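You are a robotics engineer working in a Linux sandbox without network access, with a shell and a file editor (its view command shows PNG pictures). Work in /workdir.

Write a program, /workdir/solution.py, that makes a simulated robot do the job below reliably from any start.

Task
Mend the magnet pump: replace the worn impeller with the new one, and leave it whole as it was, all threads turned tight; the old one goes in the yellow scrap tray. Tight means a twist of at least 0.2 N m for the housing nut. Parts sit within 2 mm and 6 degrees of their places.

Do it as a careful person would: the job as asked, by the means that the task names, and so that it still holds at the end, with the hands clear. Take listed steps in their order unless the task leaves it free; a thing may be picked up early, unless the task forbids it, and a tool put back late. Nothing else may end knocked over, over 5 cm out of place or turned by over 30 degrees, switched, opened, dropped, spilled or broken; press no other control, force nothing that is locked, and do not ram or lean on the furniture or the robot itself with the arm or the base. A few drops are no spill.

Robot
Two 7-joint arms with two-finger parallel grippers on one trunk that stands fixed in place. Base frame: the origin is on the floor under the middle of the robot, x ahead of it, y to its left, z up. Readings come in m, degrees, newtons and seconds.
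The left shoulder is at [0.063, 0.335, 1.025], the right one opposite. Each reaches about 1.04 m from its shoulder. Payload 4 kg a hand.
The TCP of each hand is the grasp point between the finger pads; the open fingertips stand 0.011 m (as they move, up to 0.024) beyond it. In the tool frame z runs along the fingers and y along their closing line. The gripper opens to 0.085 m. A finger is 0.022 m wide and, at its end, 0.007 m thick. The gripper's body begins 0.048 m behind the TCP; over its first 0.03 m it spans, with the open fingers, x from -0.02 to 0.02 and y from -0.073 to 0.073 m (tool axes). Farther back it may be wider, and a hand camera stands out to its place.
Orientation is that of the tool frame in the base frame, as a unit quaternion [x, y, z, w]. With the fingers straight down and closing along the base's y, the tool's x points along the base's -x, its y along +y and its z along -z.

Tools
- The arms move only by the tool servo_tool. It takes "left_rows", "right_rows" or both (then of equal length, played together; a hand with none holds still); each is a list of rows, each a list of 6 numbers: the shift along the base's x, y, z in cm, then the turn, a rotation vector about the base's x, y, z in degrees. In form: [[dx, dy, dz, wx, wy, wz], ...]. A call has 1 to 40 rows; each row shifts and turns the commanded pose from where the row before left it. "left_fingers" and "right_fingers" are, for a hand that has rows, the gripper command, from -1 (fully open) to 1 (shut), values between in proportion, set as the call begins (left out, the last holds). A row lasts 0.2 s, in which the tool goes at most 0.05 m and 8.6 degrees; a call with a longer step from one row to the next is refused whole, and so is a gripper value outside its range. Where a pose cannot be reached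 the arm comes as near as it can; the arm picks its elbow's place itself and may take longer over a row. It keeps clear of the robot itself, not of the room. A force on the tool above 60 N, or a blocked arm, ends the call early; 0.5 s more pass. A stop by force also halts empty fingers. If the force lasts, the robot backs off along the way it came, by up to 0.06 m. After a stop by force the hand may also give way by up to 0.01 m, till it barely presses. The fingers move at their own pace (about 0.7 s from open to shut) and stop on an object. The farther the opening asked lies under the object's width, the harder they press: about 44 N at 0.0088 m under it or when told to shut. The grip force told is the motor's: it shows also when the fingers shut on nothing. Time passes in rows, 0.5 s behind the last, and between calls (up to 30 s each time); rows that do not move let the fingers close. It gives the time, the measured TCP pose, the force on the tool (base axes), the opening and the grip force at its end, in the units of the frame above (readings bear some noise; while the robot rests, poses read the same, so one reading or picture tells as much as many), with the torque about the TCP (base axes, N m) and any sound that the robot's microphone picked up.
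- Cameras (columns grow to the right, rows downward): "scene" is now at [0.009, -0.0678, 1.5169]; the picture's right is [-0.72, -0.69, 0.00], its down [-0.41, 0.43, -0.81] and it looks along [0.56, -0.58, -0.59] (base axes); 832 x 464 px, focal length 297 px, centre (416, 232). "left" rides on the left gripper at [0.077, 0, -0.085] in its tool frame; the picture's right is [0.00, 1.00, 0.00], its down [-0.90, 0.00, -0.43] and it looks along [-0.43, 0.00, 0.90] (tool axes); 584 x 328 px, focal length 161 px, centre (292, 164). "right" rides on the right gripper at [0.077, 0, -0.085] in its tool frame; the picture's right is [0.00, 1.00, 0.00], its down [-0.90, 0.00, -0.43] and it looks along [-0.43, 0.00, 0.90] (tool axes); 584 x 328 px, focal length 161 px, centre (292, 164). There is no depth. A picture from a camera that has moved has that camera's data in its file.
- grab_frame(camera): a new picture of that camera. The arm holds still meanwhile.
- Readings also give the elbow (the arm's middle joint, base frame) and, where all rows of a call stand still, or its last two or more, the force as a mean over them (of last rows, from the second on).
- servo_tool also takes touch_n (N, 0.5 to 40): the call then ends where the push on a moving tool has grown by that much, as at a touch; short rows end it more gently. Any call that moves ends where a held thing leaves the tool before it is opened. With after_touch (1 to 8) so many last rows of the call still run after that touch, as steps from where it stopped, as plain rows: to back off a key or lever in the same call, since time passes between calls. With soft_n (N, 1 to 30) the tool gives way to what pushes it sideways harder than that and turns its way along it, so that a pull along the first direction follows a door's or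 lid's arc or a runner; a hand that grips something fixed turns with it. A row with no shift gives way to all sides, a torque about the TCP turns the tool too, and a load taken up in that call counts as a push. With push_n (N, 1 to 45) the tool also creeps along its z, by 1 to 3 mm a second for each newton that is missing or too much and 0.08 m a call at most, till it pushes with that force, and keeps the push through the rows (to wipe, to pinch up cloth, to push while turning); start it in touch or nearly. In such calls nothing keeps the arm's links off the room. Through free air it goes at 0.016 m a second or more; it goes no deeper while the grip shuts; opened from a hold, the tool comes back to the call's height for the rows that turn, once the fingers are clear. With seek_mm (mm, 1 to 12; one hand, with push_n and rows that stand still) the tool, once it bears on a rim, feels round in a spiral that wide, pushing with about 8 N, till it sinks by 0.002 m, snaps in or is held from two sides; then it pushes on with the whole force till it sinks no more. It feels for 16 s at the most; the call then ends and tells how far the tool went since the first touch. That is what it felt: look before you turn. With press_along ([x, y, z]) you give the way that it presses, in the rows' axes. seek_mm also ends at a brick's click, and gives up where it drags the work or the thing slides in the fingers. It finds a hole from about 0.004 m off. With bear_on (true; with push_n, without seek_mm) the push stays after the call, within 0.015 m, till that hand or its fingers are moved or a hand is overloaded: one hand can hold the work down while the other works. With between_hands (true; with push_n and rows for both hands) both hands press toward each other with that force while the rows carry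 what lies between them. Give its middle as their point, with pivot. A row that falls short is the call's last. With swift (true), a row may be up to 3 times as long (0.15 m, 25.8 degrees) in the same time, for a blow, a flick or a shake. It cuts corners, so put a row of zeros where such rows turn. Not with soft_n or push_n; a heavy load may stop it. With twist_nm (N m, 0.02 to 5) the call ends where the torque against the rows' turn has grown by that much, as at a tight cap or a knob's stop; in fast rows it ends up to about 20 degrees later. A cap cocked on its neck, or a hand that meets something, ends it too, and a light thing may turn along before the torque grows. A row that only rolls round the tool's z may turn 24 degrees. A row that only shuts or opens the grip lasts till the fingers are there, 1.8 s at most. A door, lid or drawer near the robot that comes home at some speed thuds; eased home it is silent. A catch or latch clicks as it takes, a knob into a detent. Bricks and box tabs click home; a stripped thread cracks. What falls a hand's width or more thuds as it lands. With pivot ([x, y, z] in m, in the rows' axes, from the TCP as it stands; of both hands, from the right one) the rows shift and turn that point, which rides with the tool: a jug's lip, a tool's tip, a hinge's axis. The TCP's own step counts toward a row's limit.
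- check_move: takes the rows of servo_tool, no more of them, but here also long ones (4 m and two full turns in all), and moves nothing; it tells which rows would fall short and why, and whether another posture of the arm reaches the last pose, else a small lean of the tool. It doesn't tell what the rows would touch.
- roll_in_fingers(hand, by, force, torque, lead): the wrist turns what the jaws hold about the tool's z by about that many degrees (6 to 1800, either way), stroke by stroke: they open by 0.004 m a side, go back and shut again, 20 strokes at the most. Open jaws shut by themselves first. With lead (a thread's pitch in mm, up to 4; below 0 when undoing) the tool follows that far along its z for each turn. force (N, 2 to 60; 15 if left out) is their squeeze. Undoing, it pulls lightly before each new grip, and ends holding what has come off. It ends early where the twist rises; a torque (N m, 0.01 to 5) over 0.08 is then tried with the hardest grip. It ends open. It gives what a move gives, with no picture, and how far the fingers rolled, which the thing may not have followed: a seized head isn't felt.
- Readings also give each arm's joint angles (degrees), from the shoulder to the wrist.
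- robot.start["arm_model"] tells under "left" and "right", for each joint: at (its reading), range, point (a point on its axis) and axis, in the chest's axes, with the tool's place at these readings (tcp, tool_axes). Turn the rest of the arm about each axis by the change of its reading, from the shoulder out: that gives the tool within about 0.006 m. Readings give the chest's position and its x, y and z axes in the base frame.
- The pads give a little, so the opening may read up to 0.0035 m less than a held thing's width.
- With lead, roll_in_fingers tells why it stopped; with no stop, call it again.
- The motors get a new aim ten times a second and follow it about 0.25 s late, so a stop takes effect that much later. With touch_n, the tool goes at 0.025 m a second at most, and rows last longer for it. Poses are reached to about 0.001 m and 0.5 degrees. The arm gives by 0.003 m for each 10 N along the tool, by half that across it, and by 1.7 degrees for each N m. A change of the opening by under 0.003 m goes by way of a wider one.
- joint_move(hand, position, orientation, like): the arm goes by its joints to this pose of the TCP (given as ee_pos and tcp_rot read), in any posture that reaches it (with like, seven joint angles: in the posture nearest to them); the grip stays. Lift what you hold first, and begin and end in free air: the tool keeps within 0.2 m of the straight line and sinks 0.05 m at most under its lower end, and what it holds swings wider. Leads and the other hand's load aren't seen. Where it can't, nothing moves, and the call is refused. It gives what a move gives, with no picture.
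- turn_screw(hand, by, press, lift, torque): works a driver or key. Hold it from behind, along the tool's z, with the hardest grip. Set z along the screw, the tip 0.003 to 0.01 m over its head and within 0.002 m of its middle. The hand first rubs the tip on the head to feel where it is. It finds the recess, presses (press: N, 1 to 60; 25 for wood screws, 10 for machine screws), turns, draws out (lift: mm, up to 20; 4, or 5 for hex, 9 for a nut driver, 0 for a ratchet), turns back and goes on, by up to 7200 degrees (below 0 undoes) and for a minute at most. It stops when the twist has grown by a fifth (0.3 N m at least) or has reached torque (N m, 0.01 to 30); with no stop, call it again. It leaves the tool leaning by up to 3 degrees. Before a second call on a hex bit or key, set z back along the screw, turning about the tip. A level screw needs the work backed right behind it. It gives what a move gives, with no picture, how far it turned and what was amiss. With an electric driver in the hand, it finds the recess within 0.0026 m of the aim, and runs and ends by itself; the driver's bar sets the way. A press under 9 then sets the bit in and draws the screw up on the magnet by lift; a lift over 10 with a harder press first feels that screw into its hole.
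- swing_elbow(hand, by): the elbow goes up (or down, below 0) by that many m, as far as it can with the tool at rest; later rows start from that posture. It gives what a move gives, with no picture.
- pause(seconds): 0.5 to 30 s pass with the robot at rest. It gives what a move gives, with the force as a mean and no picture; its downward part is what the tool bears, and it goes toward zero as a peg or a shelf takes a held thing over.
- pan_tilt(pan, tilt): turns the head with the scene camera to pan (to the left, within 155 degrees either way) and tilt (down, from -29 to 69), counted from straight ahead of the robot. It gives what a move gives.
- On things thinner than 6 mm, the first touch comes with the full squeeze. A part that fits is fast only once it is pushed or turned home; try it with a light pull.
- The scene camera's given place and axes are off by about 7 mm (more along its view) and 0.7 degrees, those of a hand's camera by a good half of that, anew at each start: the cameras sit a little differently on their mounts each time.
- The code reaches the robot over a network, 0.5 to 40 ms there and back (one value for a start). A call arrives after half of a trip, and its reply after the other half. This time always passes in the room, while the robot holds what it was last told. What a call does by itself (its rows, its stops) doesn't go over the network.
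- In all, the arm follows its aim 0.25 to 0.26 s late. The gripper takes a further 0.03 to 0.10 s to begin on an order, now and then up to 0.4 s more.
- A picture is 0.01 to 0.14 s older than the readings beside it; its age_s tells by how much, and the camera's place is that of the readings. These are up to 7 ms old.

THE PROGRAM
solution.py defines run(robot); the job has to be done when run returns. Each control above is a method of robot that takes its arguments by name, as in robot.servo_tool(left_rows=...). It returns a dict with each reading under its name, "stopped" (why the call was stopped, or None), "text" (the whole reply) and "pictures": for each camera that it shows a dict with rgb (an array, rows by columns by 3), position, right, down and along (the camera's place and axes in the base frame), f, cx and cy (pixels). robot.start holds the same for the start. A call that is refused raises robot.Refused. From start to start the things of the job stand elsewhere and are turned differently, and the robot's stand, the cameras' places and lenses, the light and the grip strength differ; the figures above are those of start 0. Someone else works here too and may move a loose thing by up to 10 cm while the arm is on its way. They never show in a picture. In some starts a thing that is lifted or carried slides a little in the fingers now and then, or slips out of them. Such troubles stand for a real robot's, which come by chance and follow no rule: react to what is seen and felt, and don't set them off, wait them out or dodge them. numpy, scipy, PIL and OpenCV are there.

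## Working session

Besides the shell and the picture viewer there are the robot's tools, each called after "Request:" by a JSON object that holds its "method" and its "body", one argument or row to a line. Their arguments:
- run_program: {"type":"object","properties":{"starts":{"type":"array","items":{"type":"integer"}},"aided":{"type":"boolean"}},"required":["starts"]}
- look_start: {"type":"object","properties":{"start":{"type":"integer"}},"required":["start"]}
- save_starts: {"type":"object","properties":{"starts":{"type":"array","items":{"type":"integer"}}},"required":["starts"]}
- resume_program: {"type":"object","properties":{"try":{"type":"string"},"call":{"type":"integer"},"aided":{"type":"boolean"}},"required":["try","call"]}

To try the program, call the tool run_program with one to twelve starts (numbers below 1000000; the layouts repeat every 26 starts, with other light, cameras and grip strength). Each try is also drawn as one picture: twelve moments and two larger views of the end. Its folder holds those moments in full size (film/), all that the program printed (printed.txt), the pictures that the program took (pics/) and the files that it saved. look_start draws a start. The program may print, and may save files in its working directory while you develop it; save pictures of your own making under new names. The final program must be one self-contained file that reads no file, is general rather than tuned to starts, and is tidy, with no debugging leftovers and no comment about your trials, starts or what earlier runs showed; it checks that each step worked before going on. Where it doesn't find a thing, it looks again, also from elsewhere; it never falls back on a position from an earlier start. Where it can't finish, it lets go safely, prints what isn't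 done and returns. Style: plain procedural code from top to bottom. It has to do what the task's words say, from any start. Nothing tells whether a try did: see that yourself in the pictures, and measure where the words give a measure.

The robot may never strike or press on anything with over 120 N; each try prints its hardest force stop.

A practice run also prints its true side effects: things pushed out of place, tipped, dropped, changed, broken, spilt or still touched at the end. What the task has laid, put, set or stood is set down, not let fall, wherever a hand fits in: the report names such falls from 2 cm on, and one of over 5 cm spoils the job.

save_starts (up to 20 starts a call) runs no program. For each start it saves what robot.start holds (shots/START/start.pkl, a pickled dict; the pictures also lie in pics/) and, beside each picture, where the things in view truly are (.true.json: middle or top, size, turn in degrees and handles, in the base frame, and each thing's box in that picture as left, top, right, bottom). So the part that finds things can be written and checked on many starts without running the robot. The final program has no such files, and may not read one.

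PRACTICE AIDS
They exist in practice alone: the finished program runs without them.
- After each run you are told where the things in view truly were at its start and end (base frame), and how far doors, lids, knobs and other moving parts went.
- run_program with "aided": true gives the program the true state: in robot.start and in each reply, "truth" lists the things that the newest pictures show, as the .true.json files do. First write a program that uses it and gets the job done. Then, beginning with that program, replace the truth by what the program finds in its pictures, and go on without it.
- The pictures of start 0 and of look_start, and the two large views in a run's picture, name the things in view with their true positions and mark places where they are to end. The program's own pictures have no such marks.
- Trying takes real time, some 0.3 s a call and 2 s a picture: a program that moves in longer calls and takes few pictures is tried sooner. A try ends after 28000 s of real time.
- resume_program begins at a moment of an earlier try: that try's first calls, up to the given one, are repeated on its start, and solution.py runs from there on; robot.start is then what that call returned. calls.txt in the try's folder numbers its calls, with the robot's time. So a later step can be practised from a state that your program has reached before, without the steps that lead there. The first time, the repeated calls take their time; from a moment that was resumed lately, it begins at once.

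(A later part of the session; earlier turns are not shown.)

```bash
cd /workdir; cat src/d_job.py
```

```text
# ---------------------------------------------------------------- finding things

def sweep(robot, shift=0.0):
    """Views of the whole bench before the right arm."""
    stops = [(0.52, y, 0) for y in (-0.55, -0.27, 0)] + [(0.68, y, 15) for y in (0, -0.27, -0.55)]
    return [look_from(robot, leaning([x - abs(shift) / 3, y + shift, S['bench'] + 0.255], lean, 180))
            for x, y, lean in stops]


def circle(robot, place, height):
    """Views of a place from three sides."""
    swings = (110, 0, -110) if swing_of(here()) > 0 else (-110, 0, 110)
    return [look_from(robot, viewpoint(place, swing, height, -0.015), WIDE_OPEN) for swing in swings]


def survey(robot):
    """Find the pump, the tray and the new impeller, and measure how the camera sits on the hand."""
    views, rough = [], None
    for shift in (0, 0.12, -0.12):
        views += sweep(robot, shift)
        for some in (views[-3:], views[-6:-3]):
            rough = pump_in(some) if rough is None else rough
        if rough is not None:
            break
    else:
        raise RuntimeError('the pump was not found')
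    rounds = ((45, 0.215, 0.03, 0), (135, 0.15, 0.03, 0), (45, 0.15, 0.03, 0), (0, 0.145, 0.06, 28),
              (-45, 0.15, 0.03, 0), (-135, 0.15, 0.03, 0))
    close = [look_from(robot, viewpoint(rough, *figures)) for figures in rounds]
    S['pump'], quality = fit_pump_and_mount(close, views, rough)
    log('pump', S['pump'], quality, S['mount'] * 1000) #D
    if quality < 0.35:
        raise Mishap('the pump could not be measured')
    S['bench'], gains = S['pump'][2] - SEAT['housing'], grey_gains(close)
    S['gains'] = S['gains'] * gains
    log('gains', S['gains']) #D
    views = [dict(view, rgb=balanced(view['rgb'], gains)) for view in views]
    S['parts'] = {name: seat_of(name) for name in ['worn impeller', 'housing'] + NUTS}
    S['tray'] = tray_in(views)
    if S['tray'] is None:
        S['tray'] = sweep_for_tray(robot)
    map_bench(views)
    search(robot, 'new impeller', views)
    map_bench(views)


def sweep_for_tray(robot):
    for shift in (0.05, 0.15, -0.12):
        tray = tray_in(sweep(robot, shift))
        if tray is not None:
            return tray
    raise RuntimeError('the scrap tray was not found')


def find_tray(robot):
    """Look where the tray stands now; what lies in it has gone along with it."""
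    views, tray = [], None
    for swing in (0, -70, 70):
        views.append(look_from(robot, viewpoint(S['tray'], swing, 0.2, 0.08, 10)))
        tray = tray_in(views)
        if tray is not None:
            break
    tray = sweep_for_tray(robot) if tray is None else tray
    if apart(tray, S['tray']) > 0.01:
        S['doubtful'][:] = 0
        S['lost'] |= {name for name in S['parts'] if in_tray(name)}
    S['tray'] = tray


def in_tray(name):
    waist = posed(shape_of(name)['waist'] * UP, S['parts'][name])
    return in_box(waist[:2], S['tray'], TRAY_HALF - 0.012) and waist[2] < S['bench'] + 0.05


def settled(name, pose):
    """The pose, made exact where the part stands on its foot or its head on a level that is known."""
    shape, seat, tilt = shape_of(name), seat_of(name), 180 * (tilt_of(pose) > 90)
    levels = [S['bench'] + TRAY_FLOOR * in_box(pose[:2], S['tray'], TRAY_HALF)]
    levels += [seat[2]] * int(apart(pose, seat) < 0.003)
    for foot in np.array(levels) + outline(shape)[:, 2].max() * (tilt > 0):
        if abs(tilt_of(pose) - tilt) < 7 and abs(pose[2] - foot) < 0.003:
            return np.r_[posed(shape['waist'] * UP, pose)[:2], foot, tilt, 0, pose[5]]
    return pose


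def search(robot, name, views=None):
    """Find a loose part however it lies: round the place where it was last, then all over the bench.
    The longer the search goes on, the fainter a likeness will do."""
    last = S['parts'].get(name, S['pump'])
    log('SEARCH', name, last) #D
    S['lost'].add(name)
    views = views or circle(robot, last, 0.2)
    for shift, least in ((0, 0.58), (0.1, 0.48), (-0.1, 0.42), (None, 0.38)):
        for place in blobs_in(views, name, last, FARTHEST_ROLL)[:3]:
            pose, mark = pose_in(circle(robot, place, place[2] - S['bench'] + 0.09), name, place)
            if mark > least:
                S['parts'][name] = settled(name, pose)
                log('found', name, S['parts'][name], true_pose(name, pose)) #D
                S['lost'].remove(name)
                S['doubtful'][:] = 0
                if apart(pose, last) > 0.015:
                    S['missed'] = []
                return
        if shift is not None:
            views = sweep(robot, shift)
            tray = tray_in(views)
            S['tray'] = S['tray'] if tray is None else tray
    raise RuntimeError(f'the {name} was not found')


def look_again(robot, name):
    """Check from where the hand is that a part has not moved; gives its pose as now seen, or None."""
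    known, waist = S['parts'][name], shape_of(name)['waist'] * UP
    leeway = (0.003, 0.003, 0, 0, 0, 0) if is_level(known) else (0.003, 0.003, 0.0003, 3, 3, 3)
    pose, mark, _ = refit([look(robot)], name, known, leeway)
    shift = (posed(waist, pose) - posed(waist, known))[:2]
    turn = nearest_angle(pose[5] - known[5], 0) * (name == 'housing')
    log('  again', name, shift * 1000, turn, mark) #D
    if np.linalg.norm(shift) > 0.007 or abs(turn) > 15 or mark < GOOD_MARK - 0.25 * bool(tilt_of(known)):
        return None
    return known + np.r_[shift, 0, 0, 0, turn]


def height_over_seat(robot, name):
    """How high over its seat the camera finds a part that is on its pins."""
    view, seat = look(robot), seat_of(name)
    fits = [refit([view], name, raised(seat, lift), (0.0001, 0.0001, 0.002, 0.3, 0.3, 0)) for lift in (0, 0.004, 0.008)]
    pose, mark, _ = max(fits, key=lambda found: found[1] - 20 * abs(found[0][2] - seat[2]))
    log('  over seat', name, (pose - seat) * [1000, 1000, 1000, 1, 1, 1], mark) #D
    if mark < GOOD_MARK - 0.1:
        lose(name, 'is not in its place')
    return pose[2] - seat[2]


# ---------------------------------------------------------------- handling

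def look_at_grip(robot):
    """Measure how the held part sits between the fingers, for it may have slid."""
    shape, view = shape_of(S['held']), look(robot)
    view = in_hand_frame(dict(view, free=unhidden(view, gripper_boxes(opening()))))
    # A round part that is held aslant is seen too nearly end on; it is only ever set down by touch.
    if shape is HOUSING or tilt_of(S['grip']) < 12:
        S['grip'] = grip_in(view, shape, S['grip'])
    log('  held', S['held'], S['grip'] * [1000, 1000, 1000, 1, 1, 1], true_pose(S['held'], held_pose())) #D


def let_go(robot):
    name = S['held']
    S['parts'][name], S['held'] = settled(name, held_pose()), None
    set_fingers(robot, opening() + 0.013)
    rise(robot, 0.04)


def feel_to(robot, pose):
    """Go to a pose with care; tells whether the hand got there, or all but."""
    return not move(robot, pose, touch_n=4, step=0.005) or np.linalg.norm((here() - pose)[:3]) < 0.003


def pick_up(robot, name):
    """Take a part however it lies, looking again at each stage of the approach, and lift it a little."""
    shape, known = shape_of(name), S['parts'][name]
    grasp = best_grasp(name, known)
    if grasp is None:
        lose(name, 'lies where the hand cannot take it')
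    log('grasp', name, grasp, swing_of(grasp), compose(inverse(grasp), known)) #D
    S['missed'].append(grasp)
    go_over(robot, backed(grasp, 0.045), shape['open'])
    pose = look_again(robot, name)
    if pose is None:
        lose(name, 'is not where it was')
    S['parts'][name], grasp = pose, compose(pose, compose(inverse(known), grasp))
    if not (feel_to(robot, lean_into_reach(backed(grasp, 0.035))) and feel_to(robot, grasp)):
        lose(name, 'could not be reached')
    pose = look_again(robot, name)
    if pose is None or apart(pose, S['parts'][name]) > 0.004:
        lose(name, 'is not where it was')
    settle(robot, grasp)
    servo(robot, STILL * 4, 0)
    grip = compose(inverse(here()), S['parts'][name])
    if is_square(grip):
        grip[1] = 0
    if opening() < LEAST_HOLD or tilt_of(grip) < 12 and not holds(name):
        set_fingers(robot, shape['open'])
        lose(name, 'was not gripped well')
    S['held'], S['grip'], width = name, grip, opening()
    if rise(robot, 0.02, touch_n=15, step=0.005) or opening() < width - 0.012:
        let_go(robot)
        lose(name, 'does not come along')
    S['missed'] = []
    look_at_grip(robot)


def lower_and_let_go(robot, place):
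    """Feel the held part down onto a level place, and leave it there."""
    name, hand = S['held'], best_hand(hands_to_lay(place))[0]
    move(robot, lean_into_reach(np.r_[hand[:2], here()[2], hand[3:]]))
    if not (move(robot, raised(hand, 0.007), touch_n=4, step=0.005) or feel_down(robot, 0.07)):
        raise Mishap(f'the {name} found nothing to stand on')
    log('set down', name, (here() - as_hand(hand)) * [1000, 1000, 1000, 1, 1, 1], held_pose()) #D
    # A touch that comes early means that the part hangs low in the fingers, or that something is in its way.
    early = here()[2] - hand[2]
    S['grip'][:3] -= axes_of(here()).inv().apply(UP) * early
    if early > 0.014:
        S['doubtful'][distances(place) < 0.05] = HOUSING_HEIGHT
        raise Mishap(f'something may be in the way of the {name}')
    let_go(robot)
    if tilt_of(S['parts'][name]):
        search(robot, name)


def put_aside(robot):
    """Put the held part, if there is one, on a free spot of the bench."""
    if not S['held']:
        return
    for _ in range(5):
        spot = free_spot()
        travel(robot, raised(best_hand(hands_to_lay(spot))[0], HOUSING_HEIGHT + 0.01))
        look_at_grip(robot)
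        if not S['doubtful'][distances(spot) < shape_of(S['held'])['radius'] + 0.02].any():
            break
    lower_and_let_go(robot, spot)


def fetch(robot, name):
    """End holding a part in line with the fingers; one that is not is stood up and taken again."""
    for attempt in range(7):
        put_aside(robot)
        stood = is_level(S['parts'][name])
        pick_up(robot, name)
        if stood and tilt_of(S['grip']) < (3 + attempt if name in NUTS else 7):
            return
    raise RuntimeError(f'the {name} could not be stood up')


def probe(robot, name, yaw, offset):
    """Try the held part on its pins, shifted by an offset in the hand's axes; gives how far it sinks."""
    tip = raised(seat_of(name), PIN_TIP[kind_of(name)] - SEAT[kind_of(name)])
    if apart(held_pose(), tip) > 0.008:
        travel(robot, hand_for(raised(tip, 0.016), yaw))
    elif held_pose()[2] < tip[2] + 0.004:
        move(robot, raised(here(), tip[2] + 0.006 - held_pose()[2]))
    look_at_grip(robot)
    if name in NUTS:
        S['grip'][3:5] = 0
    tip[:3] += axes_of(hand_for(tip, yaw)).apply(offset)
    settle(robot, hand_for(raised(tip, 0.004), yaw))
    feel_down(robot, 0.013)
    log('probe', name, offset[:2] * 1000, (held_pose() - tip) * [1000, 1000, 1000, 1, 1, 1]) #D
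    return tip[2] - held_pose()[2]


def put_in(robot, name):
    """Fetch the impeller or the housing and press it home in the pump."""
    fetch(robot, name)
    seat = seat_of(name)
    yaw = None if name == 'housing' else best_hand(hands_to_lay(seat))[0][5]
    if not any(probe(robot, name, yaw, offset) > 0.005 for offset in PROBES):
        put_aside(robot)
        lose(name, 'does not go on')
    feel_down(robot, held_pose()[2] - seat[2] + 0.006, touch=8, step=0.002)
    felt = held_pose()[2] - seat[2]
    log('home', name, (held_pose() - seat) * [1000, 1000, 1000, 1, 1, 1]) #D
    let_go(robot)
    S['parts'][name] = seat
    if min(height_over_seat(robot, name), felt) > 0.0015:
        lose(name, 'does not go home')


# ---------------------------------------------------------------- nuts

def on_stud(name):
    pose, seat = S['parts'][name], seat_of(name)
    return not S['held'] and apart(pose, seat) < 0.004 and tilt_of(pose) < 15 and pose[2] < seat[2] + 0.009


def over_stud(name, lift, swing):
    """The hand pose round a nut that is unscrewed by lift, turned by swing from the easy yaw."""
    seat = seat_of(name)
    return np.r_[seat[:3] + (NUT['grasp'] + np.clip(lift, 0, THREAD)) * UP, 0, 0, easy_yaw(seat) + swing]


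def reach_round_nut(robot, name, lift, swing):
    pose = over_stud(name, lift, swing)
    travel(robot, raised(pose, 0.016), NUT_FREE)
    settle(robot, raised(pose, 0.016), 0.001)
    if move(robot, pose, touch_n=5, step=0.004) and here()[2] > pose[2] + 0.003:
        raise Mishap(f'the fingers do not get round the {name}')
    settle(robot, pose)


def wind_back(robot, pose):
    """Let go of the nut and turn the hand back round it for the next stroke."""
    start = here()
    servo(robot, STILL * 2 + [np.r_[70 * (pose - start)[:3], 0, 0, 0]] + roll_rows(pose[5] - start[5]), NUT_FREE)
    settle(robot, pose, 0.0008)


def pull_is_held(robot, force):
    """Pull lightly on the nut; tells whether the thread holds it, and then eases off again."""
    for pulls in range(1, 5):
        servo(robot, rise_row(0.0015) + STILL * 3)
        if upward_force() < -force:
            servo(robot, rise_row(-0.0015 * pulls))
            return True
    return False


def unscrew(robot, name):
    """Turn a nut off its stud and end holding it."""
    lift = S['parts'][name][2] - seat_of(name)[2]
    reach_round_nut(robot, name, lift, -STROKE / 2)
    for _ in range(30):
        servo(robot, STILL * 2 + roll_rows(STROKE) + rise_row(0.002) + STILL * 3, 0)
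        lift = min(lift + PITCH * STROKE / 360, THREAD)
        S['parts'][name] = raised(seat_of(name), lift)
        if not holds(name):
            lose(name, 'is not between the fingers')
        if upward_force() > -2.5 and not pull_is_held(robot, 2.5):
            S['held'], S['grip'] = name, np.r_[0, 0, -NUT['grasp'], 0, 0, 0]
            log('off', name, lift) #D
            rise(robot, 0.008)
            look_at_grip(robot)
            return
        wind_back(robot, over_stud(name, lift, -STROKE / 2))
    raise RuntimeError(f'the {name} does not come off')


def start_nut(robot, name):
    """Set the held nut on its stud and turn it till the thread holds it."""
    yaw, least, misses = easy_yaw(seat_of(name)) + STROKE / 2, np.inf, 0
    for offset in PROBES:
        sunk = probe(robot, name, yaw, offset)
        least = min(least, sunk)
        if min(0.001, least + 0.0015) < sunk < 0.007:
            foot = np.r_[seat_of(name)[:2], held_pose()[2] - 0.001, 0, 0, 0]
            way = [as_hand(hand_for(foot, yaw - turn)) for turn in np.linspace(0, STROKE, 26)]
            servo(robot, rows_along([np.r_[way[0][:2], here()[2], way[0][3:]]] + way))
            if pull_is_held(robot, 5):
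                S['held'], S['parts'][name] = None, raised(seat_of(name), THREAD)
                return
            log('  no thread') #D
            rise(robot, 0.004)
            misses += 1
            if misses == 3:
                break
    raise Mishap(f'the {name} does not catch its thread')


def screw_on(robot, name):
    """Fetch a nut, start it on its stud and run it down till it is snug."""
    if on_stud(name):
        unscrew(robot, name)
    fetch(robot, name)
    start_nut(robot, name)
    for stroke in range(1, 20):
        wind_back(robot, over_stud(name, THREAD - stroke * PITCH * STROKE / 360, STROKE / 2))
        snug = servo(robot, STILL * 2 + roll_rows(-STROKE), 0.02, twist_nm=0.12)
        if not holds(name):
            lose(name, 'is not between the fingers')
        if snug and stroke > 7:
            break
    log('snug', name, stroke) #D
    set_fingers(robot, NUT_FREE)
    move(robot, raised(here(), 0.016))
    lift = height_over_seat(robot, name)
    S['parts'][name] = raised(seat_of(name), lift)
    if not snug or lift > 0.0025:
        raise Mishap(f'the {name} does not run down')


def tighten(robot, name):
    """Turn a nut on with the hardest grip till the wrist has twice felt the twist that makes it tight."""
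    felt = 0
    for twist in TIGHT:
        reach_round_nut(robot, name, 0, 45)
        servo(robot, STILL * 4 + roll_rows(-90, 2.5), 0, twist_nm=twist)
        felt += holds(name) and 'torque' in str(S['reply']['stopped'])
        log('twist', name, twist, felt, swing_of(here()), S['reply']['right_gripper_force']) #D
        set_fingers(robot, NUT_FREE)
        move(robot, raised(here(), 0.016))
        if felt == 2:
            return
    raise RuntimeError(f'the {name} does not get tight')


# ---------------------------------------------------------------- the job

def take_off(robot, name):
    """Take a nut or the housing off the pump and put it aside."""
    if name in NUTS and on_stud(name):
        unscrew(robot, name)
    elif not S['held']:
        pick_up(robot, name)
    put_aside(robot)


def scrap(robot, name):
    """Set the worn impeller down in the tray."""
    if not S['held']:
        find_tray(robot)
        if in_tray(name) and (len(S['missed']) > 1 or best_grasp(name, S['parts'][name]) is None):
            return
    fetch(robot, name)
    travel(robot, raised(best_hand(hands_to_lay(S['tray']))[0], TRAY_HEIGHT + 0.012))
    look_at_grip(robot)
    tray = tray_in([look(robot)])
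    if tray is None or apart(tray, S['tray']) > 0.015:
        put_aside(robot)
        raise Mishap('the tray is not where it was')
    lower_and_let_go(robot, S['tray'])
    if look_again(robot, name) is None:
        search(robot, name)
    if not in_tray(name):
        raise Mishap(f'the {name} is not in the tray')


def check_scrap(robot, name):
    """See that the worn impeller still lies in the tray."""
    find_tray(robot)
    if name in S['lost'] or look_again(robot, name) is None:
        search(robot, name)
    if not in_tray(name):
        scrap(robot, name)


def back_off(robot):
    """Get clear after a mishap, and find what has been lost."""
    if not S['held'] and opening() > 0.005:
        set_fingers(robot, min(opening() + 0.008, WIDE_OPEN))
    for _ in range(3):
        move(robot, lean_into_reach(backed(here(), 0.012)))
    joints = S['reply']['right_joint angles']
    if abs(joints[4]) > 80 or joints[5] < 0 or abs(joints[2]) > 80:
        log('POSTURE', joints) #D
        rise(robot, S['bench'] + 0.3 - here()[2])
        ready_arm(robot)
    for name in sorted(S['lost']):
        search(robot, name)


def persist(robot, step, *name):
    """Carry out a step, beginning it anew after each mishap."""
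    for attempt in range(10):
        try:
            if attempt:
                back_off(robot)
            mark(step.__name__, *name) #D
            return step(robot, *name)
        except Mishap as mishap:
            trouble = mishap
            print(f'Trying again: {mishap}.')
            log('MISHAP', mishap) #D
    raise RuntimeError(trouble)


def get_ready(robot):
    """Move the left hand out of the way and bring the right one over the bench."""
    aside = np.array([0.40, 0.40, 1.12]) - robot.start['left_ee_pos']
    robot.servo_tool(left_rows=[[*(100 * aside / 14), 0, 0, 0]] * 14)
    robot.pan_tilt(pan=-15, tilt=45) #D
    ready_arm(robot)


def mend(robot, steps):
    """Do the steps in their order, striking out each one that is done."""
    get_ready(robot)
    while steps:
        persist(robot, *steps[0])
        steps.pop(0)


def withdraw(robot):
    """Put down whatever is still held, and take the hand away."""
    with suppress(RuntimeError, robot.Refused):
        persist(robot, put_aside)
    if S['held']:
        S['held'] = None
        feel_down(robot, 0.2, step=0.005)
    set_fingers(robot, min(opening() + 0.008, WIDE_OPEN))
    rise(robot, max(S['bench'] + 0.25 - here()[2], 0))


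def run(robot):
    robot = debug(robot) #D
    S.clear()
    S.update(reply=robot.start, mount=np.zeros(6), shifts=[], bench=BENCH_GUESS, held=None, parts={}, lost=set(),
             missed=[], gains=np.ones(3), doubtful=np.zeros(MAP_SIZE))
    steps = [(survey,)] + [(take_off, name) for name in NUTS + ['housing']]
    steps += [(scrap, 'worn impeller'), (put_in, 'new impeller'), (put_in, 'housing')]
    steps += [(step, name) for step in (screw_on, tighten) for name in NUTS] + [(check_scrap, 'worn impeller')]
    try:
        mend(robot, steps)
        print('The pump is mended.')
    except (RuntimeError, robot.Refused) as trouble:
        print(f'Stopped: {trouble}. Not done:', ', '.join(' '.join([step.__name__, *name]) for step, *name in steps))
        log('FAIL', repr(trouble)) #D
    except Exception: #D
        log('CRASH', traceback.format_exc()); print(traceback.format_exc()[-600:]) #D
    dump() #D
    withdraw(robot)
```

```bash
cd /workdir; cat src/b_space.py src/c_motion.py
```

```text
# ---------------------------------------------------------------- room on the bench

def seat_of(name):
    """Where a part sits in the finished pump."""
    offset = STUDS[NUTS.index(name)] if name in NUTS else 0
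    return compose(S['pump'], np.r_[offset + (SEAT[kind_of(name)] - SEAT['housing']) * UP, 0, 0, 0])


def cells_without(views, test):
    """The cells of the map where most views fail a test of colour, specks left out."""
    cells = ndimage.binary_closing(colour_share(views, S['bench'], test)[0] < 0.45, iterations=2, border_value=1)
    cells = ndimage.binary_opening(cells, iterations=2, border_value=1)
    cells &= (distances(S['pump']) > 0.105) & ~in_box(MAP, S['tray'], TRAY_HALF + 0.012)
    for name, pose in S['parts'].items():
        cells &= distances(pose) > shape_of(name)['radius'] + 0.025
    return cells


def map_bench(views):
    """Mark where the bench ends, and how high things may stand that are no part of the job."""
    near_pump = distances(S['pump']) < 0.3
    pictures = [from_above(view, MAP, S['bench']) for view in views]
    S['greenness'] = np.percentile(np.concatenate([greenness(rgb[valid & near_pump]) for rgb, valid in pictures]), 60)
    edge = ndimage.percentile_filter(cells_without(views, is_bench).argmin(axis=0), 30, 181)
    S['off bench'] = np.arange(MAP_SIZE[0])[:, None] < edge
    strange = ndimage.binary_opening(cells_without(views, may_be_bench) & ~S['off bench'], iterations=2)
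    S['strange'] = strange * np.clip(1.5 * MAP_CELL * ndimage.distance_transform_edt(strange), 0.09, 0.27)
    # Parts are not looked for off the bench or on other things; at first the new impeller is one of the small ones.
    if 'new impeller' in S['parts']:
        S['barred'] = S['off bench'] | ndimage.binary_dilation(strange, iterations=4, border_value=1)
    else:
        S['barred'] = S['off bench'] | ndimage.binary_opening(strange, iterations=16)


def note_changes(view):
    """Mark the cells where a view shows something that the map does not explain."""
    blocks = [block for _, blocks in known_things() for block in blocks]
    explained = ndimage.binary_dilation(silhouette(view, blocks) | (view['free'] == 0), iterations=5)
    image, valid = from_above(dict(view, free=(~explained).astype(np.uint8)), MAP, S['bench'])
    valid &= distances(view['eye']) < 1.5 * (view['eye'][2] - S['bench'])
    valid &= ~ndimage.binary_dilation(S['off bench'] | (S['strange'] > 0), iterations=6)
    S['doubtful'][valid] = HOUSING_HEIGHT * ndimage.binary_opening(valid & ~may_be_bench(image), iterations=2)[valid]


def height_map(without=None, strange=True):
    """How high over the bench things reach in each cell of the map."""
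    studs = [posed(box_corners((0.003, 0.003), 0, PIN_TIP['nut'] - SEAT['nut']), seat_of(nut)) for nut in NUTS]
    heights = np.zeros(MAP_SIZE)
    for name, blocks in known_things(but=without) + [('studs', studs)]:
        for block in blocks:
            corners = np.round((block[:, 1::-1] - MAP_CORNER[::-1]) / MAP_CELL).astype(np.int32)
            top = cv2.fillConvexPoly(np.zeros(MAP_SIZE), cv2.convexHull(corners), block[:, 2].max() - S['bench'])
            if name == 'tray':
                top[in_box(MAP, S['tray'], TRAY_HALF - 0.008)] = TRAY_FLOOR
            heights = np.maximum(heights, top)
    return np.max([heights, S['strange'], S['doubtful']], axis=0) if strange else heights


def room_under(points, heights, within):
    """How high each point is over the highest thing within some distance of it."""
    cells = np.clip(np.round((points[:, :2] - MAP_CORNER) / MAP_CELL).astype(int), 0, np.array(MAP_SIZE) - 1)
    return points[:, 2] - S['bench'] - ndimage.maximum_filter(heights, 2 * round(within / MAP_CELL) + 1)[tuple(cells.T)]


def hand_points(width):
    """Points on the gripper, its camera and the wrist, in the hand frame."""
    camera_box = [(x, y, z) for x in (-0.1, -0.075, -0.05) for y in (-0.025, 0, 0.025) for z in (0.062, 0.11)]
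    wrist = [0.046 * heading(angle) + z * UP for angle in range(0, 360, 45) for z in (0.09, 0.13, 0.17, 0.22, 0.28)]
    return np.vstack(gripper_boxes(width) + [camera_box, wrist])


def held_points():
    return posed(outline(shape_of(S['held'])), S['grip']) if S['held'] else np.zeros((0, 3))


def clearance(points, heights):
    """The least distance from these points to anything that stands on the bench, up to 0.02."""
    cells = np.argwhere(heights > TRAY_FLOOR)
    xy, tops = MAP_CORNER + cells * MAP_CELL, S['bench'] + heights[tuple(cells.T)]
    near = ((xy > points[:, :2].min(0) - 0.02) & (xy < points[:, :2].max(0) + 0.02)).all(1)
    near &= tops > points[:, 2].min() - 0.02
    points = points[points[:, 2] < tops[near].max(initial=0) + 0.02]
    level = ((points[:, None, :2] - xy[near]) ** 2).sum(2)
    return np.sqrt((level + np.maximum(points[:, 2:] - tops[near], 0) ** 2).min(initial=0.02 ** 2))


def easy_yaw(place):
    """The hand's turn with the wrist in the middle of its range: the camera looks at the shoulder."""
    return 180 + np.degrees(np.arctan2(place[1] - SHOULDER[1], place[0] - SHOULDER[0]))


def swing_of(hand):
    return nearest_angle(hand[5] - easy_yaw(hand), 0)


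def leaning(place, lean, yaw):
    """A hand pose that leans about the fingers' closing line; above 0, the camera is on top."""
    return np.r_[place[:3], lean * heading(yaw + 90)[:2], yaw]


def in_reach(pose):
    return WRIST_REACH[0] <= np.linalg.norm(posed(WRIST_TO_TCP * UP, pose) - SHOULDER) <= WRIST_REACH[1]


def lean_into_reach(pose):
    """The pose, with the fingers leant away from the shoulder as far as the arm's length needs."""
    pose = np.array(pose, float)
    for _ in range(120):
        if np.linalg.norm(posed(WRIST_TO_TCP * UP, pose) - SHOULDER) <= WRIST_REACH[1]:
            break
        pose[3:5] += 0.5 * heading(easy_yaw(pose) + 90)[:2]
    return pose


def awkwardness(hand):
    """What a hand pose's turn and tilt are worth in lost room; endless where the arm cannot take it."""
    swing, tilt = abs(swing_of(hand)), tilt_of(hand)
    if swing > 150 or tilt > MOST_LEAN + 5 or not (in_reach(hand) and in_reach(raised(hand, 0.015))):
        return np.inf
    return 0.00003 * swing + 0.0003 * max(swing - 120, 0) + 0.00002 * tilt + 0.000002 * swing * tilt


def grasps_of(name, pose):
    """Hand poses that take a part, each with a cost: round its waist (its foot if it is upside down),
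    the more in line with it the better, or, where it lies, across its bulk in any way."""
    shape = shape_of(name)
    waist, reach = shape['waist'] * UP * (1 if tilt_of(pose) < 150 else 0.2), shape['grasp'] - shape['waist']
    level = np.degrees(np.arctan2(pose[4], pose[3])) + 90 if tilt_of(pose) else easy_yaw(pose)
    yaws = level - pose[5] + np.arange(0, 360, 15)
    leans = [*range(-100, -40, 5), *range(-40, 40, 2), *range(40, 240, 5)]
    if shape is HOUSING:
        yaws, leans = range(75, 286, 15), range(-30, 45, 3)
    for yaw in yaws:
        for lean in leans:
            depth = 0.3 * shape['radius'] * abs(np.sin(np.radians(lean))) * (shape is not HOUSING)
            cost = 0.0006 * min(abs(lean), 10) + 0.0001 * abs(lean) + 0.0001 * abs(yaw - 180) * (shape is HOUSING)
            beyond = max(lean - MOST_LEAN + 2, LEAST_LEAN + 2 - lean, 0)
            cost += 0.035 * (beyond > 0) + 0.0001 * beyond
            yield cost, compose(pose, backed(leaning(waist, lean, yaw), reach - depth))
    if shape is not HOUSING and tilt_of(pose):
        bulk = posed(outline(shape), pose)
        for turn in range(0, 360, 15):
            across = (bulk - bulk.mean(0)) @ heading(level + turn + 90)
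            middle = bulk.mean(0) + heading(level + turn + 90) * (across.min() + across.max()) / 2
            for lean, aside in product(range(-20, 61, 10), (0, -0.008, 0.008)):
                hand = leaning(middle + aside * heading(level + turn), lean, level + turn)
                yield 0.06 + 0.012 * abs(heading(2 * turn)[1]) + abs(aside), backed(hand, reach)


def best_grasp(name, pose):
    """The grasp with most room and least cost that is not like one that has missed; None if there is none."""
    shape, heights = shape_of(name), height_map(name)
    floor = max(posed(outline(shape), pose)[:, 2].min(), S['bench'])
    fingers = np.vstack(gripper_boxes(shape['width'])[:2])
    between = np.vstack([fingers * [1, share, 1] for share in (1, 0.6, 0.2)])
    points = np.vstack([hand_points(shape['open']), fingers])
    least = np.where(points[:, 2] < 0.02, floor + 0.0015, S['bench'] + 0.01)
    options = [(cost + awkwardness(hand), hand) for cost, hand in grasps_of(name, pose)]
    best = (-np.inf, None)
    for cost, hand in sorted(options, key=lambda pair: pair[0]):
        if 0.02 - cost <= best[0]:
            break
        lift = max((least - posed(points, hand)[:, 2]).max(), 0)
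        if lift > 0.005:
            continue
        hand = raised(hand, lift)
        turns = np.array([(axes_of(hand) * axes_of(other).inv()).magnitude() for other in S['missed']])
        cost += 3 * lift + 0.05 * np.exp(-(turns / 0.4) ** 2).sum()
        cost += 0.3 * (clearance(posed(between, hand), heights) < 0.001)
        if 0.02 - cost > best[0]:
            rooms = np.array([clearance(posed(points, backed(hand, by)), heights) for by in (0, 0.006, 0.02, 0.04)])
            best = max(best, (rooms.min() - cost - 0.1 * (rooms < 0.001).sum(), hand), key=lambda pair: pair[0])
    log('  best grasp', best[0]) #D
    return best[1]


def hand_for(pose, yaw=None):
    """The hand pose that puts the held part at a pose; a round part is turned to suit the yaw."""
    pose = np.array(pose, float)
    if yaw is not None:
        pose[5] = yaw - inverse(S['grip'])[5]
    return compose(pose, inverse(S['grip']))


def is_square(grip):
    """Whether the fingers close square to the axis of a part that they hold so."""
    return abs(axes_of(grip).apply(UP)[1]) < 0.15


def hands_to_lay(place):
    """Hand poses that stand the held part on a place or, where the hand cannot lean that far, lay it on its side."""
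    x, _, z = axes_of(S['grip']).apply(UP)
    yaws = easy_yaw(place) + np.arange(-120, 121, 15)
    if is_square(S['grip']) and LEAST_LEAN <= np.degrees(np.arctan2(-x, z)) <= MOST_LEAN:
        return [hand_for(np.r_[place[:3], 0, 0, 0], yaw) for yaw in yaws]
    lean = min(range(0, MOST_LEAN - 3, 2),
               key=lambda lean: abs(tilt_of(compose(leaning(place, lean, 0), S['grip'])) - LYING_TILT) + 0.7 * lean)
    hands = [leaning(place, lean, yaw) for yaw in yaws]
    loads = [posed(held_points(), hand) for hand in hands]
    feet = [np.append(load.mean(0)[:2], load[:, 2].min()) for load in loads]
    return [hand + np.r_[place[:3] - foot, 0, 0, 0] for hand, foot in zip(hands, feet)]


def best_hand(hands):
    """Of these hand poses, the one with most room round the opened hand, and a score for it.
    A part that is laid on its side needs room to be taken again from the side of its head."""
    heights, points = height_map(), hand_points(shape_of(S['held'])['open'])
    scores = []
    for hand in hands:
        score, part = clearance(posed(points, hand), heights) - awkwardness(hand), compose(hand, S['grip'])
        if not is_level(part):
            again = leaning(hand, -25, np.degrees(np.arctan2(part[4], part[3])) + 90)
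            score = min(score, max(clearance(posed(points, again), heights) - awkwardness(again), -0.02)) + 0.1 * score
        scores.append(score)
    return hands[np.argmax(scores)], max(scores)


def free_spot():
    """A place on the bench for the held part, with room for the hand, in easy reach and close by."""
    radius, heights = shape_of(S['held'])['radius'], height_map()
    tray = in_box(MAP, S['tray'], TRAY_HALF)
    from_low = ndimage.distance_transform_edt((heights == 0) & ~tray) * MAP_CELL - max(radius + 0.025, 0.06)
    from_tall = ndimage.distance_transform_edt(heights < 0.058) * MAP_CELL - max(radius + 0.04, 0.085)
    from_edge = ndimage.distance_transform_edt(~S['off bench']) * MAP_CELL - max(radius + 0.03, 0.09)
    room = np.min([from_low, from_tall, from_edge, 0.705 - distances(SHOULDER), distances(SHOULDER) - 0.45], axis=0)
    score = 20 * np.minimum(room, 0) - distances(here())
    for share in (0.25, 0.5, 0.75):
        score -= 0.1 * in_box(here()[:2] + share * (MAP - here()[:2]), S['tray'], TRAY_HALF + 0.01)
    best = (-np.inf, None)
    for _ in range(30):
        cell = np.unravel_index(score.argmax(), MAP_SIZE)
        spot = np.append(MAP[cell], S['bench'])
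        if score[cell] <= best[0]:
            break
        best = max(best, (score[cell] + 40 * min(best_hand(hands_to_lay(spot))[1] - 0.012, 0), spot),
                   key=lambda pair: pair[0])
        score[distances(spot) < 0.03] = -np.inf
    if best[1] is None:
        raise RuntimeError(f'there is no room to put the {S["held"]} down')
    return best[1]

# ---------------------------------------------------------------- motion

class Mishap(RuntimeError):
    """Something went wrong that another try may put right."""


def as_hand(pose):
    """The pose, with its turn counted the way the wrist goes."""
    return np.r_[pose[:5], easy_yaw(pose) + swing_of(pose)]


def here():
    return as_hand(pose_of(S['reply']['right_ee_pos'], Rot.from_quat(S['reply']['right_tcp_rot']) * DOWN.inv()))


def held_pose():
    return compose(here(), S['grip'])


def opening():
    return S['reply']['right_gripper_width']


def holds(name):
    return abs(opening() - shape_of(name)['width']) < 0.005


def upward_force():
    return S['reply'].get('right_mean force', S['reply']['right_contact_force'])[2]


def lose(name, trouble):
    """Give up knowing where a part is, and begin the step anew."""
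    S['lost'].add(name)
    raise Mishap(f'the {name} {trouble}')


def servo(robot, rows, width=None, **stops):
    """Play rows on the right arm, with the fingers sent to a width; tells if it was stopped."""
    if width is not None:
        stops['right_fingers'] = float(np.clip(1 - 2 * width / WIDE_OPEN, -1, 1))
    rows = np.array(rows, float).tolist()
    for first in range(0, len(rows), 40):
        S['reply'] = robot.servo_tool(right_rows=rows[first:first + 40], **stops)
        trace(rows[first:first + 40], stops) #D
        name = S['held']
        if name and ('left the tool' in str(S['reply']['stopped']) or opening() < LEAST_HOLD):
            S['parts'][name], S['held'] = held_pose(), None
            lose(name, 'slipped out of the fingers')
        if S['reply']['stopped']:
            return True
    return False


def rows_along(path, step=0.04):
    rows = []
    for start, end in zip(path, path[1:]):
        turn = tilt_of(end - start) + abs(end[5] - start[5])
        count = max(np.linalg.norm((end - start)[:3]) / step, turn / 8.4, 1)
        poses = np.linspace(start, end, int(np.ceil(count)) + 1)
        rows += [np.r_[100 * (b - a)[:3], (axes_of(b) * axes_of(a).inv()).as_rotvec(degrees=True)]
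                 for a, b in zip(poses, poses[1:])]
    return rows


def roll_rows(angle, per_row=24):
    """Rows that turn the hand about the fingers, anticlockwise as seen from above."""
    count = int(np.ceil(abs(angle) / per_row))
    return [np.r_[0, 0, 0, axes_of(here()).apply(UP) * angle / count]] * count


def rise_row(by):
    return [np.r_[0, 0, 100 * by, 0, 0, 0]]


def move(robot, pose, width=None, step=0.04, **stops):
    return servo(robot, rows_along([here(), as_hand(pose)], step), width, **stops)


def rise(robot, by, **stops):
    return move(robot, lean_into_reach(raised(here(), by)), **stops)


def settle(robot, pose, within=0.0004):
    """Close in on a pose that the hand has all but reached."""
    for _ in range(5):
        error = as_hand(pose) - here()
        if apart(pose, here()) < within and abs(error[2]) < 0.0008 and np.abs(error[3:]).max() < 0.6:
            return
        move(robot, here() + error * (0.7 if np.abs(error[:3]).max() < 0.002 else 1))


def feel_down(robot, depth, touch=2.5, step=0.001):
    """Lower the hand till it touches something; tells whether it did."""
    count = int(np.ceil(depth / step))
    return servo(robot, rise_row(-depth / count) * count, touch_n=touch)


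def set_fingers(robot, width):
    servo(robot, STILL * 3, width)


def safe_level(way, width):
    """The least height of the TCP at which the hand and its load pass over everything on a way."""
    level = max(pose[2] for pose in way)
    if 'strange' not in S:
        return level
    # A part that is lost may lie on top of anything.
    heights = height_map() + max([0] + [shape_of(name)['size'] for name in S['lost']])
    points = np.vstack([hand_points(width), held_points()])
    for pose in way:
        world = posed(points, lean_into_reach(np.r_[pose[:2], level, pose[3:]]))
        level += max(0.015 - room_under(world, heights, 0.012).min(), 0)
    return level


def travel(robot, goal, width=None, roughly=False):
    """Rise as far as the things on the way need, cross over, and come down to the goal."""
    start, goal = here(), as_hand(lean_into_reach(goal))
    way = np.linspace(start, goal, int(max(apart(start, goal) / 0.02, np.linalg.norm((goal - start)[3:]) / 4)) + 2)
    level = way[:, 2] = safe_level(way, max(opening(), width or 0))
    way = [lean_into_reach(pose) for pose in way]
    rows = rows_along([start, way[0]]) + STILL * int(level > start[2] + 0.004)
    rows += rows_along(way[:-1:2] + way[-1:], 0.045) + STILL * int(level > goal[2] + 0.004)
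    if servo(robot, rows + rows_along([way[-1], goal]) + STILL, width):
        raise Mishap('the arm met something on its way')
    if not roughly and (np.linalg.norm((here() - goal)[:3]) > 0.01 or np.abs(here() - goal)[3:].max() > 5):
        raise Mishap('the arm did not get where it was sent')


def ready_arm(robot):
    """Give the right arm an elbow-up posture, high over the bench's front edge."""
    pose = np.r_[0.52, -0.55, S['bench'] + 0.255, 0, 0, 170]
    try:
        S['reply'] = robot.joint_move(hand='right', position=pose[:3].tolist(), like=[-25, 30, 0, 80, 0, 70, 10],
                                      orientation=(axes_of(pose) * DOWN).as_quat().tolist())
    except robot.Refused:
        move(robot, pose)


def look(robot):
    picture = robot.grab_frame(camera='right')['pictures']['right']
    # The camera's stated place and the TCP's reading disagree by a small constant shift.
    S['shifts'].append(picture['position'] - posed(CAMERA_IN_HAND, here()))
    view = {'rgb': balanced(picture['rgb'], S['gains']), 'eye': picture['position'] - np.mean(S['shifts'], axis=0),
            'axes': np.array([picture['right'], picture['down'], picture['along']]).T, 'hand': here(),
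            'f': picture['f'], 'centre': np.array([picture['cx'], picture['cy']]) - 0.5}
    load = [posed(block, S['grip']) for block in blocks_of(shape_of(S['held']), 0.006)] if S['held'] else []
    view['free'] = unhidden(view, gripper_boxes(opening()) + load)
    keep(view) #D
    if 'strange' in S:
        note_changes(view)
    return view


def viewpoint(place, swing, height, past=0.0, tilt=0.0):
    """A hand pose past a place, so that the camera is more over it; tilt turns its look more downward."""
    yaw = easy_yaw(place) + swing
    return leaning(np.r_[(place[:3] + past * heading(yaw))[:2], S['bench'] + height], tilt, yaw)


def go_over(robot, pose, width=None, roughly=False):
    """Go to a pose, or to as far over it as it takes to keep clear."""
    travel(robot, np.r_[pose[:2], safe_level([pose], max(opening(), width or 0)), pose[3:]], width, roughly)


def look_from(robot, pose, width=None):
    go_over(robot, pose, width, roughly=True)
    return look(robot)
```

```bash
cd /workdir; sed -n 1,330p src/a_vision.py
```

```text
"""Replace the impeller of the magnet pump, with the right arm and its hand camera.

Lengths are in m and angles in degrees. A pose is a place, tilts about x and y, and a turn about z.
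A part's place is the middle of its foot. The hand frame has its origin at the TCP and its z back
along the fingers; the fingers close along its y and the camera looks toward its +x.
"""
from contextlib import suppress
from itertools import product

import cv2
import numpy as np
from scipy import ndimage
from scipy.optimize import least_squares
from scipy.spatial.transform import Rotation as Rot

# ---------------------------------------------------------------- dimensions

BENCH_GUESS = 0.725
SHOULDER = np.array([0.06, -0.33, 1.025])
WRIST_TO_TCP = 0.3095
WRIST_REACH = (0.3, 0.722)
LEAST_LEAN, MOST_LEAN = -25, 66
CAMERA_IN_HAND = np.array([-0.077, 0.0, 0.085])
DOWN = Rot.from_quat([0, 1, 0, 0])
UP = np.array([0.0, 0.0, 1.0])
WIDE_OPEN = 0.085
LEAST_HOLD = 0.007
STILL = [np.zeros(6)]

STUDS = [0.05 * np.array([np.cos(a), np.sin(a), 0]) for a in np.radians([0, 110, -110])]
NUTS = ['first nut', 'second nut', 'third nut']
PALE = ['new impeller', 'housing', 'plate']
PITCH = 0.001
THREAD = 0.0065
STROKE = 192
# The twists asked of a nut, one after the other where the fingers slip on it first.
TIGHT = (0.37, 0.37, 0.35, 0.33, 0.3, 0.3, 0.28, 0.28)
NUT_FREE = 0.033
# Heights over the bench of the feet of the fitted parts, and of the pins that guide them.
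SEAT = {'impeller': 0.032, 'housing': 0.060, 'nut': 0.066}
PIN_TIP = {'impeller': 0.0645, 'housing': 0.075, 'nut': 0.075}
# Offsets in the hand's axes at which a part is tried on its pins.
PROBES = 0.001 * np.array([(0, 0, 0), (1.2, 0, 0), (-1.2, 0, 0), (0, 0, 0), (0, 1.2, 0), (0, -1.2, 0), (2.4, 0, 0),
                           (-2.4, 0, 0), (0, 0, 0), (1.4, 1.4, 0), (-1.4, 1.4, 0), (-1.4, -1.4, 0), (1.4, -1.4, 0)])
PLATE_HALF = np.array([0.068, 0.068])
TRAY_HALF = np.array([0.065, 0.055])
TRAY_HEIGHT = 0.03
TRAY_FLOOR = 0.004
HOUSING_HEIGHT = 0.056
LYING_TILT = 75
FARTHEST_ROLL = 0.45
SWELL = 0.0001
GOOD_MARK = 0.5

# A shape has rings (x, y, z, radius) that show as edges. Cylinders (x, y, radius, foot, top) hide
# them and make up its bulk. It is gripped round its waist, with the TCP at grasp over its foot.
NUT = {
    'rings': [(0, 0, 0.029, 0.0119), (0, 0, 0.029, 0.0037), (0, 0, 0.020, 0.0119), (0, 0, 0.0, 0.006)],
    'bulk': [(0, 0, 0.0119, 0.020, 0.029), (0, 0, 0.006, 0.0, 0.020)],
    'waist': 0.023, 'grasp': 0.0425, 'width': 0.0245, 'open': 0.042, 'radius': 0.013, 'size': 0.032,
}
IMPELLER = {
    'rings': [(0, 0, 0.044, 0.026), (0, 0, 0.044, 0.011), (0, 0, 0.032, 0.026), (0, 0, 0.0, 0.018)],
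    'bulk': [(0, 0, 0.026, 0.032, 0.044), (0, 0, 0.018, 0.0, 0.032)],
    'waist': 0.038, 'grasp': 0.053, 'width': 0.052, 'open': 0.068, 'radius': 0.026, 'size': 0.055,
}
HOUSING = {
    'rings': [(0, 0, 0.006, 0.061), (0, 0, 0.023, 0.034), (0, 0, 0.056, 0.012), (0, 0, 0.056, 0.008)]
    + [(x, y, 0.006, 0.0035) for x, y, _ in STUDS],
    'bulk': [(0, 0, 0.061, 0.0, 0.006), (0, 0, 0.034, 0.006, 0.023), (0, 0, 0.012, 0.023, 0.056)]
    + [(x, 0, 0.0075, 0.008, 0.023) for x in (-0.04, -0.05, -0.06, -0.07)],
    'waist': 0.045, 'grasp': 0.053, 'width': 0.0235, 'open': 0.045, 'radius': 0.077, 'size': 0.1,
}
PUMP = {
    'rings': HOUSING['rings'][:4] + [(x, y, z + 0.006, r) for x, y, _ in STUDS for _, _, z, r in NUT['rings'][:2]],
    'bulk': HOUSING['bulk']
    + [(x, y, r, a + 0.006, b + 0.006) for x, y, _ in STUDS for _, _, r, a, b in NUT['bulk']],
    'waist': 0.0,
}
PUMP_BODY = {'bulk': [(0, 0, 0.034, -0.055, -0.008), (0, 0, 0.061, -0.008, 0.0)]}
SHAPES = {'nut': NUT, 'impeller': IMPELLER, 'housing': HOUSING}

# The bench map: its corner, its cells' size and their number along x and y.
MAP_CORNER = np.array([0.40, -0.85])
MAP_CELL = 0.004
MAP_SIZE = (175, 290)
MAP = MAP_CORNER + np.moveaxis(np.indices(MAP_SIZE), 0, -1) * MAP_CELL

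# What the robot has read and found out so far.
S = {}


# ---------------------------------------------------------------- poses

def axes_of(pose):
    return Rot.from_rotvec([pose[3], pose[4], 0], degrees=True) * Rot.from_euler('z', pose[5], degrees=True)


def pose_of(place, axes):
    turn = nearest_angle(2 * np.degrees(np.arctan2(*axes.as_quat()[2:])), 0)
    return np.r_[place, (axes * Rot.from_euler('z', -turn, degrees=True)).as_rotvec(degrees=True)[:2], turn]


def posed(points, pose):
    return axes_of(pose).apply(points) + pose[:3]


def compose(outer, inner):
    return pose_of(posed(inner[:3], outer), axes_of(outer) * axes_of(inner))


def inverse(pose):
    return pose_of(-axes_of(pose).inv().apply(pose[:3]), axes_of(pose).inv())


def raised(pose, by):
    return pose + np.r_[0, 0, by, 0, 0, 0]


def backed(pose, by):
    """The pose, drawn back along its own z."""
    return np.r_[posed(by * UP, pose), pose[3:]]


def tilt_of(pose):
    return np.hypot(pose[3], pose[4])


def is_level(pose):
    """Whether a pose is exactly upright or upside down."""
    return abs(nearest_angle(tilt_of(pose), 0, 180)) < 0.01


def angle_between(a, b):
    """The angle between the z axes of two poses."""
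    return np.degrees(np.arccos(np.clip(axes_of(a).apply(UP) @ axes_of(b).apply(UP), -1, 1)))


def apart(a, b):
    return np.hypot(a[0] - b[0], a[1] - b[1])


def heading(angle):
    return np.array([np.cos(np.radians(angle)), np.sin(np.radians(angle)), 0 * angle])


def nearest_angle(angle, to, period=360):
    return to + (angle - to + period / 2) % period - period / 2


# ---------------------------------------------------------------- shapes

def kind_of(name):
    return name.split()[-1]


def shape_of(name):
    return SHAPES[kind_of(name)]


def centred(shape):
    """The shape without what lies off its axis."""
    return dict(shape, **{key: [item for item in shape[key] if item[:2] == (0, 0)] for key in ('rings', 'bulk')})


def blocks_of(shape, grow=0.0):
    """Points on the rims of each cylinder of a shape."""
    circle = np.array([heading(angle) for angle in range(0, 360, 20)])
    return np.array([np.vstack([circle * (radius + grow) + [x, y, z] for z in (foot - grow, top + grow)])
                     for x, y, radius, foot, top in shape['bulk']])


def outline(shape, grow=0.0):
    return np.vstack(blocks_of(shape, grow))


def box_corners(half, foot, top):
    return np.array([(i * half[0], j * half[1], z) for i in (-1, 1) for j in (-1, 1) for z in (foot, top)])


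def gripper_boxes(width):
    """The fingers, their links and the palm as boxes in the hand frame, each a grid of points."""
    inner, tip = width / 2, -0.0245 + 1.7 * width ** 2
    spans = [(0.011, inner, inner + 0.008, tip, 0.02),
             (0.013, inner + 0.006, inner + 0.018, tip + 0.02, 0.03),
             (0.019, inner + 0.006, inner + 0.032, tip + 0.045, 0.05),
             (0.02, 0, 0.073, 0.048, 0.06)]
    return [np.array([(x, side * y, z) for x in (-half, 0, half) for y in np.linspace(y0, y1, 4) for z in (z0, z1)])
            for half, y0, y1, z0, z1 in spans for side in (-1, 1)]


def known_things(but=None):
    """What stands on the bench as (name, convex blocks of points), the lowest first."""
    things = [('plate', [posed(box_corners(PLATE_HALF, -SEAT['housing'], -0.048), S['pump'])]),
              ('tray', [posed(box_corners(TRAY_HALF + 0.004, -TRAY_FLOOR, TRAY_HEIGHT), S['tray'])]),
              ('body', [posed(block, S['pump']) for block in blocks_of(PUMP_BODY)])]
    return things + [(name, [posed(block, pose) for block in blocks_of(shape_of(name), 0.002)])
                     for name, pose in S['parts'].items() if name not in (but, S['held'], *S['lost'])]


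# ---------------------------------------------------------------- vision

def camera(view, mount=None):
    """The place and axes of a view's camera, corrected for the way it really sits on the hand."""
    mount = S['mount'] if mount is None else mount
    return view['eye'] + view['axes'] @ mount[:3], view['axes'] @ cv2.Rodrigues(mount[3:])[0]


def project(view, points, mount=None):
    eye, axes = camera(view, mount)
    d = (points - eye) @ axes
    return d[..., :2] / np.maximum(d[..., 2:], 1e-3) * view['f'] + view['centre']


def silhouette(view, blocks):
    """The pixels of a view that convex blocks of points cover."""
    covered = np.zeros(view['rgb'].shape[:2], np.uint8)
    for block in blocks:
        pixels = np.clip(project(view, block), -3000, 3000)
        cv2.fillConvexPoly(covered, cv2.convexHull(np.round(pixels).astype(np.int32)), 1)
    return covered > 0


def in_frame(view, pose):
    """The view, with its camera given in the frame of a pose."""
    return dict(view, eye=posed(view['eye'], inverse(pose)), axes=axes_of(pose).inv().as_matrix() @ view['axes'])


def in_hand_frame(view):
    return dict(in_frame(view, view['hand']), eye=CAMERA_IN_HAND)


def unhidden(view, blocks):
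    """The pixels of a view that these blocks of points in the hand frame leave free."""
    return np.pad(~silhouette(in_hand_frame(view), blocks)[3:-3, 3:-3], 3).astype(np.uint8)


def sample(image, pixels, how=cv2.INTER_LINEAR):
    pixels = np.clip(pixels, -10, 5000).astype(np.float32)
    return cv2.remap(image, pixels[..., 0], pixels[..., 1], how)


def level_grid(corner, size, cell):
    return corner + np.moveaxis(np.indices(size), 0, -1) * cell


def from_above(view, grid, z):
    """The view redrawn on a level grid, and where it is valid."""
    pixels = project(view, np.dstack([grid, np.full(grid.shape[:2], z)]))
    return sample(view['rgb'], pixels), sample(view['free'], pixels, cv2.INTER_NEAREST) > 0


def ring_votes(views, grid, z, radius):
    """For each cell, how well the edges follow a level ring round it: about 1 for a whole ring."""
    cell = grid[1, 0, 0] - grid[0, 0, 0]
    n = int(radius / cell) + 3
    x, y = np.indices((2 * n + 1, 2 * n + 1)) - n
    ring = np.exp(-0.5 * (np.hypot(x, y) - radius / cell) ** 2 / 0.6)
    ring, angle = (ring / ring.sum()).astype(np.float32), np.arctan2(y, x).astype(np.float32)
    along, across, seen = np.zeros((3,) + grid.shape[:2], np.float32)
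    for view in views:
        image, valid = from_above(view, grid, z)
        valid = ndimage.binary_erosion(valid)
        gx, gy = (cv2.Sobel(image, cv2.CV_32F, a, 1 - a) / 8 for a in (0, 1))
        weight = valid / ((gx ** 2 + gy ** 2).sum(2) + 60)
        along += (gx ** 2 - gy ** 2).sum(2) * weight
        across += (2 * gx * gy).sum(2) * weight
        seen += valid
    votes = cv2.filter2D(along, -1, ring * np.cos(2 * angle)) + cv2.filter2D(across, -1, ring * np.sin(2 * angle))
    return votes / np.maximum(cv2.filter2D(seen, -1, ring), 0.8)


def scan(view, shape, z, middle, reach, cell):
    """Likely places of an upright shape with its foot at height z, the likeliest first."""
    rings = centred(shape)['rings']
    half = reach + rings[0][3]
    grid = level_grid(np.array(middle[:2]) - half, (int(2 * half / cell) + 1,) * 2, cell)
    score = np.mean([ring_votes([view], grid, z + h, r) for _, _, h, r in rings], axis=0)
    near = np.linalg.norm(grid - middle[:2], axis=2) <= reach
    peaks = np.argwhere((score == ndimage.maximum_filter(score, 7)) & near)
    peaks = sorted(map(tuple, peaks), key=lambda peak: -score[peak])[:3]
    return [(score[peak], np.append(grid[peak], z)) for peak in peaks]


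def scan_turn(views, shape, pose, trust=0.0):
    """The pose, turned about its axis to where the rings off that axis fit best, and how well they do.
    Small turns are given a start of trust."""
    views, grid = [in_frame(view, pose) for view in views], level_grid(np.full(2, -0.07), (141, 141), 0.001)
    rings = {ring[2:] for ring in shape['rings'] if ring[:2] != (0, 0)}
    score = ndimage.maximum_filter(np.mean([ring_votes(views, grid, h, r) for h, r in rings], axis=0), 3)
    turns = np.arange(-180, 180)
    spots = np.array([Rot.from_euler('z', turns[:, None], degrees=True).apply(stud) for stud in STUDS])
    votes = sample(score, (spots[..., 1::-1] + 0.07) / 0.001).mean(0) + trust * (np.abs(turns) <= 20)
    return pose + np.r_[0, 0, 0, 0, 0, turns[votes.argmax()]], votes.max()


def hidden(eye, points, cylinders):
    """Which points the cylinders hide from an eye."""
    out, ray = np.zeros(len(points), bool), eye - points
    for x, y, radius, foot, top in cylinders:
        ends = np.array([[foot + 0.0003], [top - 0.0003]])
        t0, t1 = np.sort(np.clip((ends - points[:, 2]) / ray[:, 2], 0, 1), axis=0)
        start = points[:, :2] - [x, y]
        t = np.clip(-(start * ray[:, :2]).sum(1) / (ray[:, :2] ** 2).sum(1), t0, t1)
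        out |= (t1 > t0) & (np.linalg.norm(start + t[:, None] * ray[:, :2], axis=1) < radius - 0.00005)
    return out


def find_edges(view, pixels, normals, window):
    """How far along each normal the best edge lies, and whether there is one."""
    steps = np.arange(-window - 0.5, window + 0.51, 0.25)
    colours = sample(view['rgb'], pixels[:, None] + normals[:, None] * steps[None, :, None], cv2.INTER_CUBIC)
    slope, steps = np.linalg.norm(colours[:, 4:] - colours[:, :-4], axis=2), steps[2:-2]
    a, b, c = slope[:, :-2], slope[:, 1:-1], slope[:, 2:]
    peaks = b * ((b >= a) & (b > c)) * np.exp(-0.5 * (steps[1:-1] / window) ** 2)
    best = np.arange(len(pixels)), peaks.argmax(1)
    offset = steps[1:-1][best[1]] + 0.125 * (a - c)[best] / np.minimum((a - 2 * b + c)[best], -1e-6)
    return np.clip(offset, -window, window), (peaks[best] > 0) & (b[best] > 10)


def edges_of(shape, eye):
    """Points on a shape's rings and on the flanks of its cylinders as seen from an eye in its frame,
    with the outward way, the way along the edge and the number of the ring or cylinder for each."""
    edges = []
    for k, (x, y, z, radius) in enumerate(shape['rings']):
        for angle in np.linspace(0, 360, int(14 + 1300 * radius), endpoint=False):
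            edges.append([x, y, z, radius, angle, 0, k])
    for k, (_, _, radius, foot, top) in enumerate(centred(shape)['bulk']):
        half = np.degrees(np.arccos(min(radius / np.hypot(eye[0], eye[1]), 1)))
        steps = int(250 * (top - foot) * np.hypot(eye[0], eye[1]) / np.linalg.norm(eye)) * (half > 30)
```

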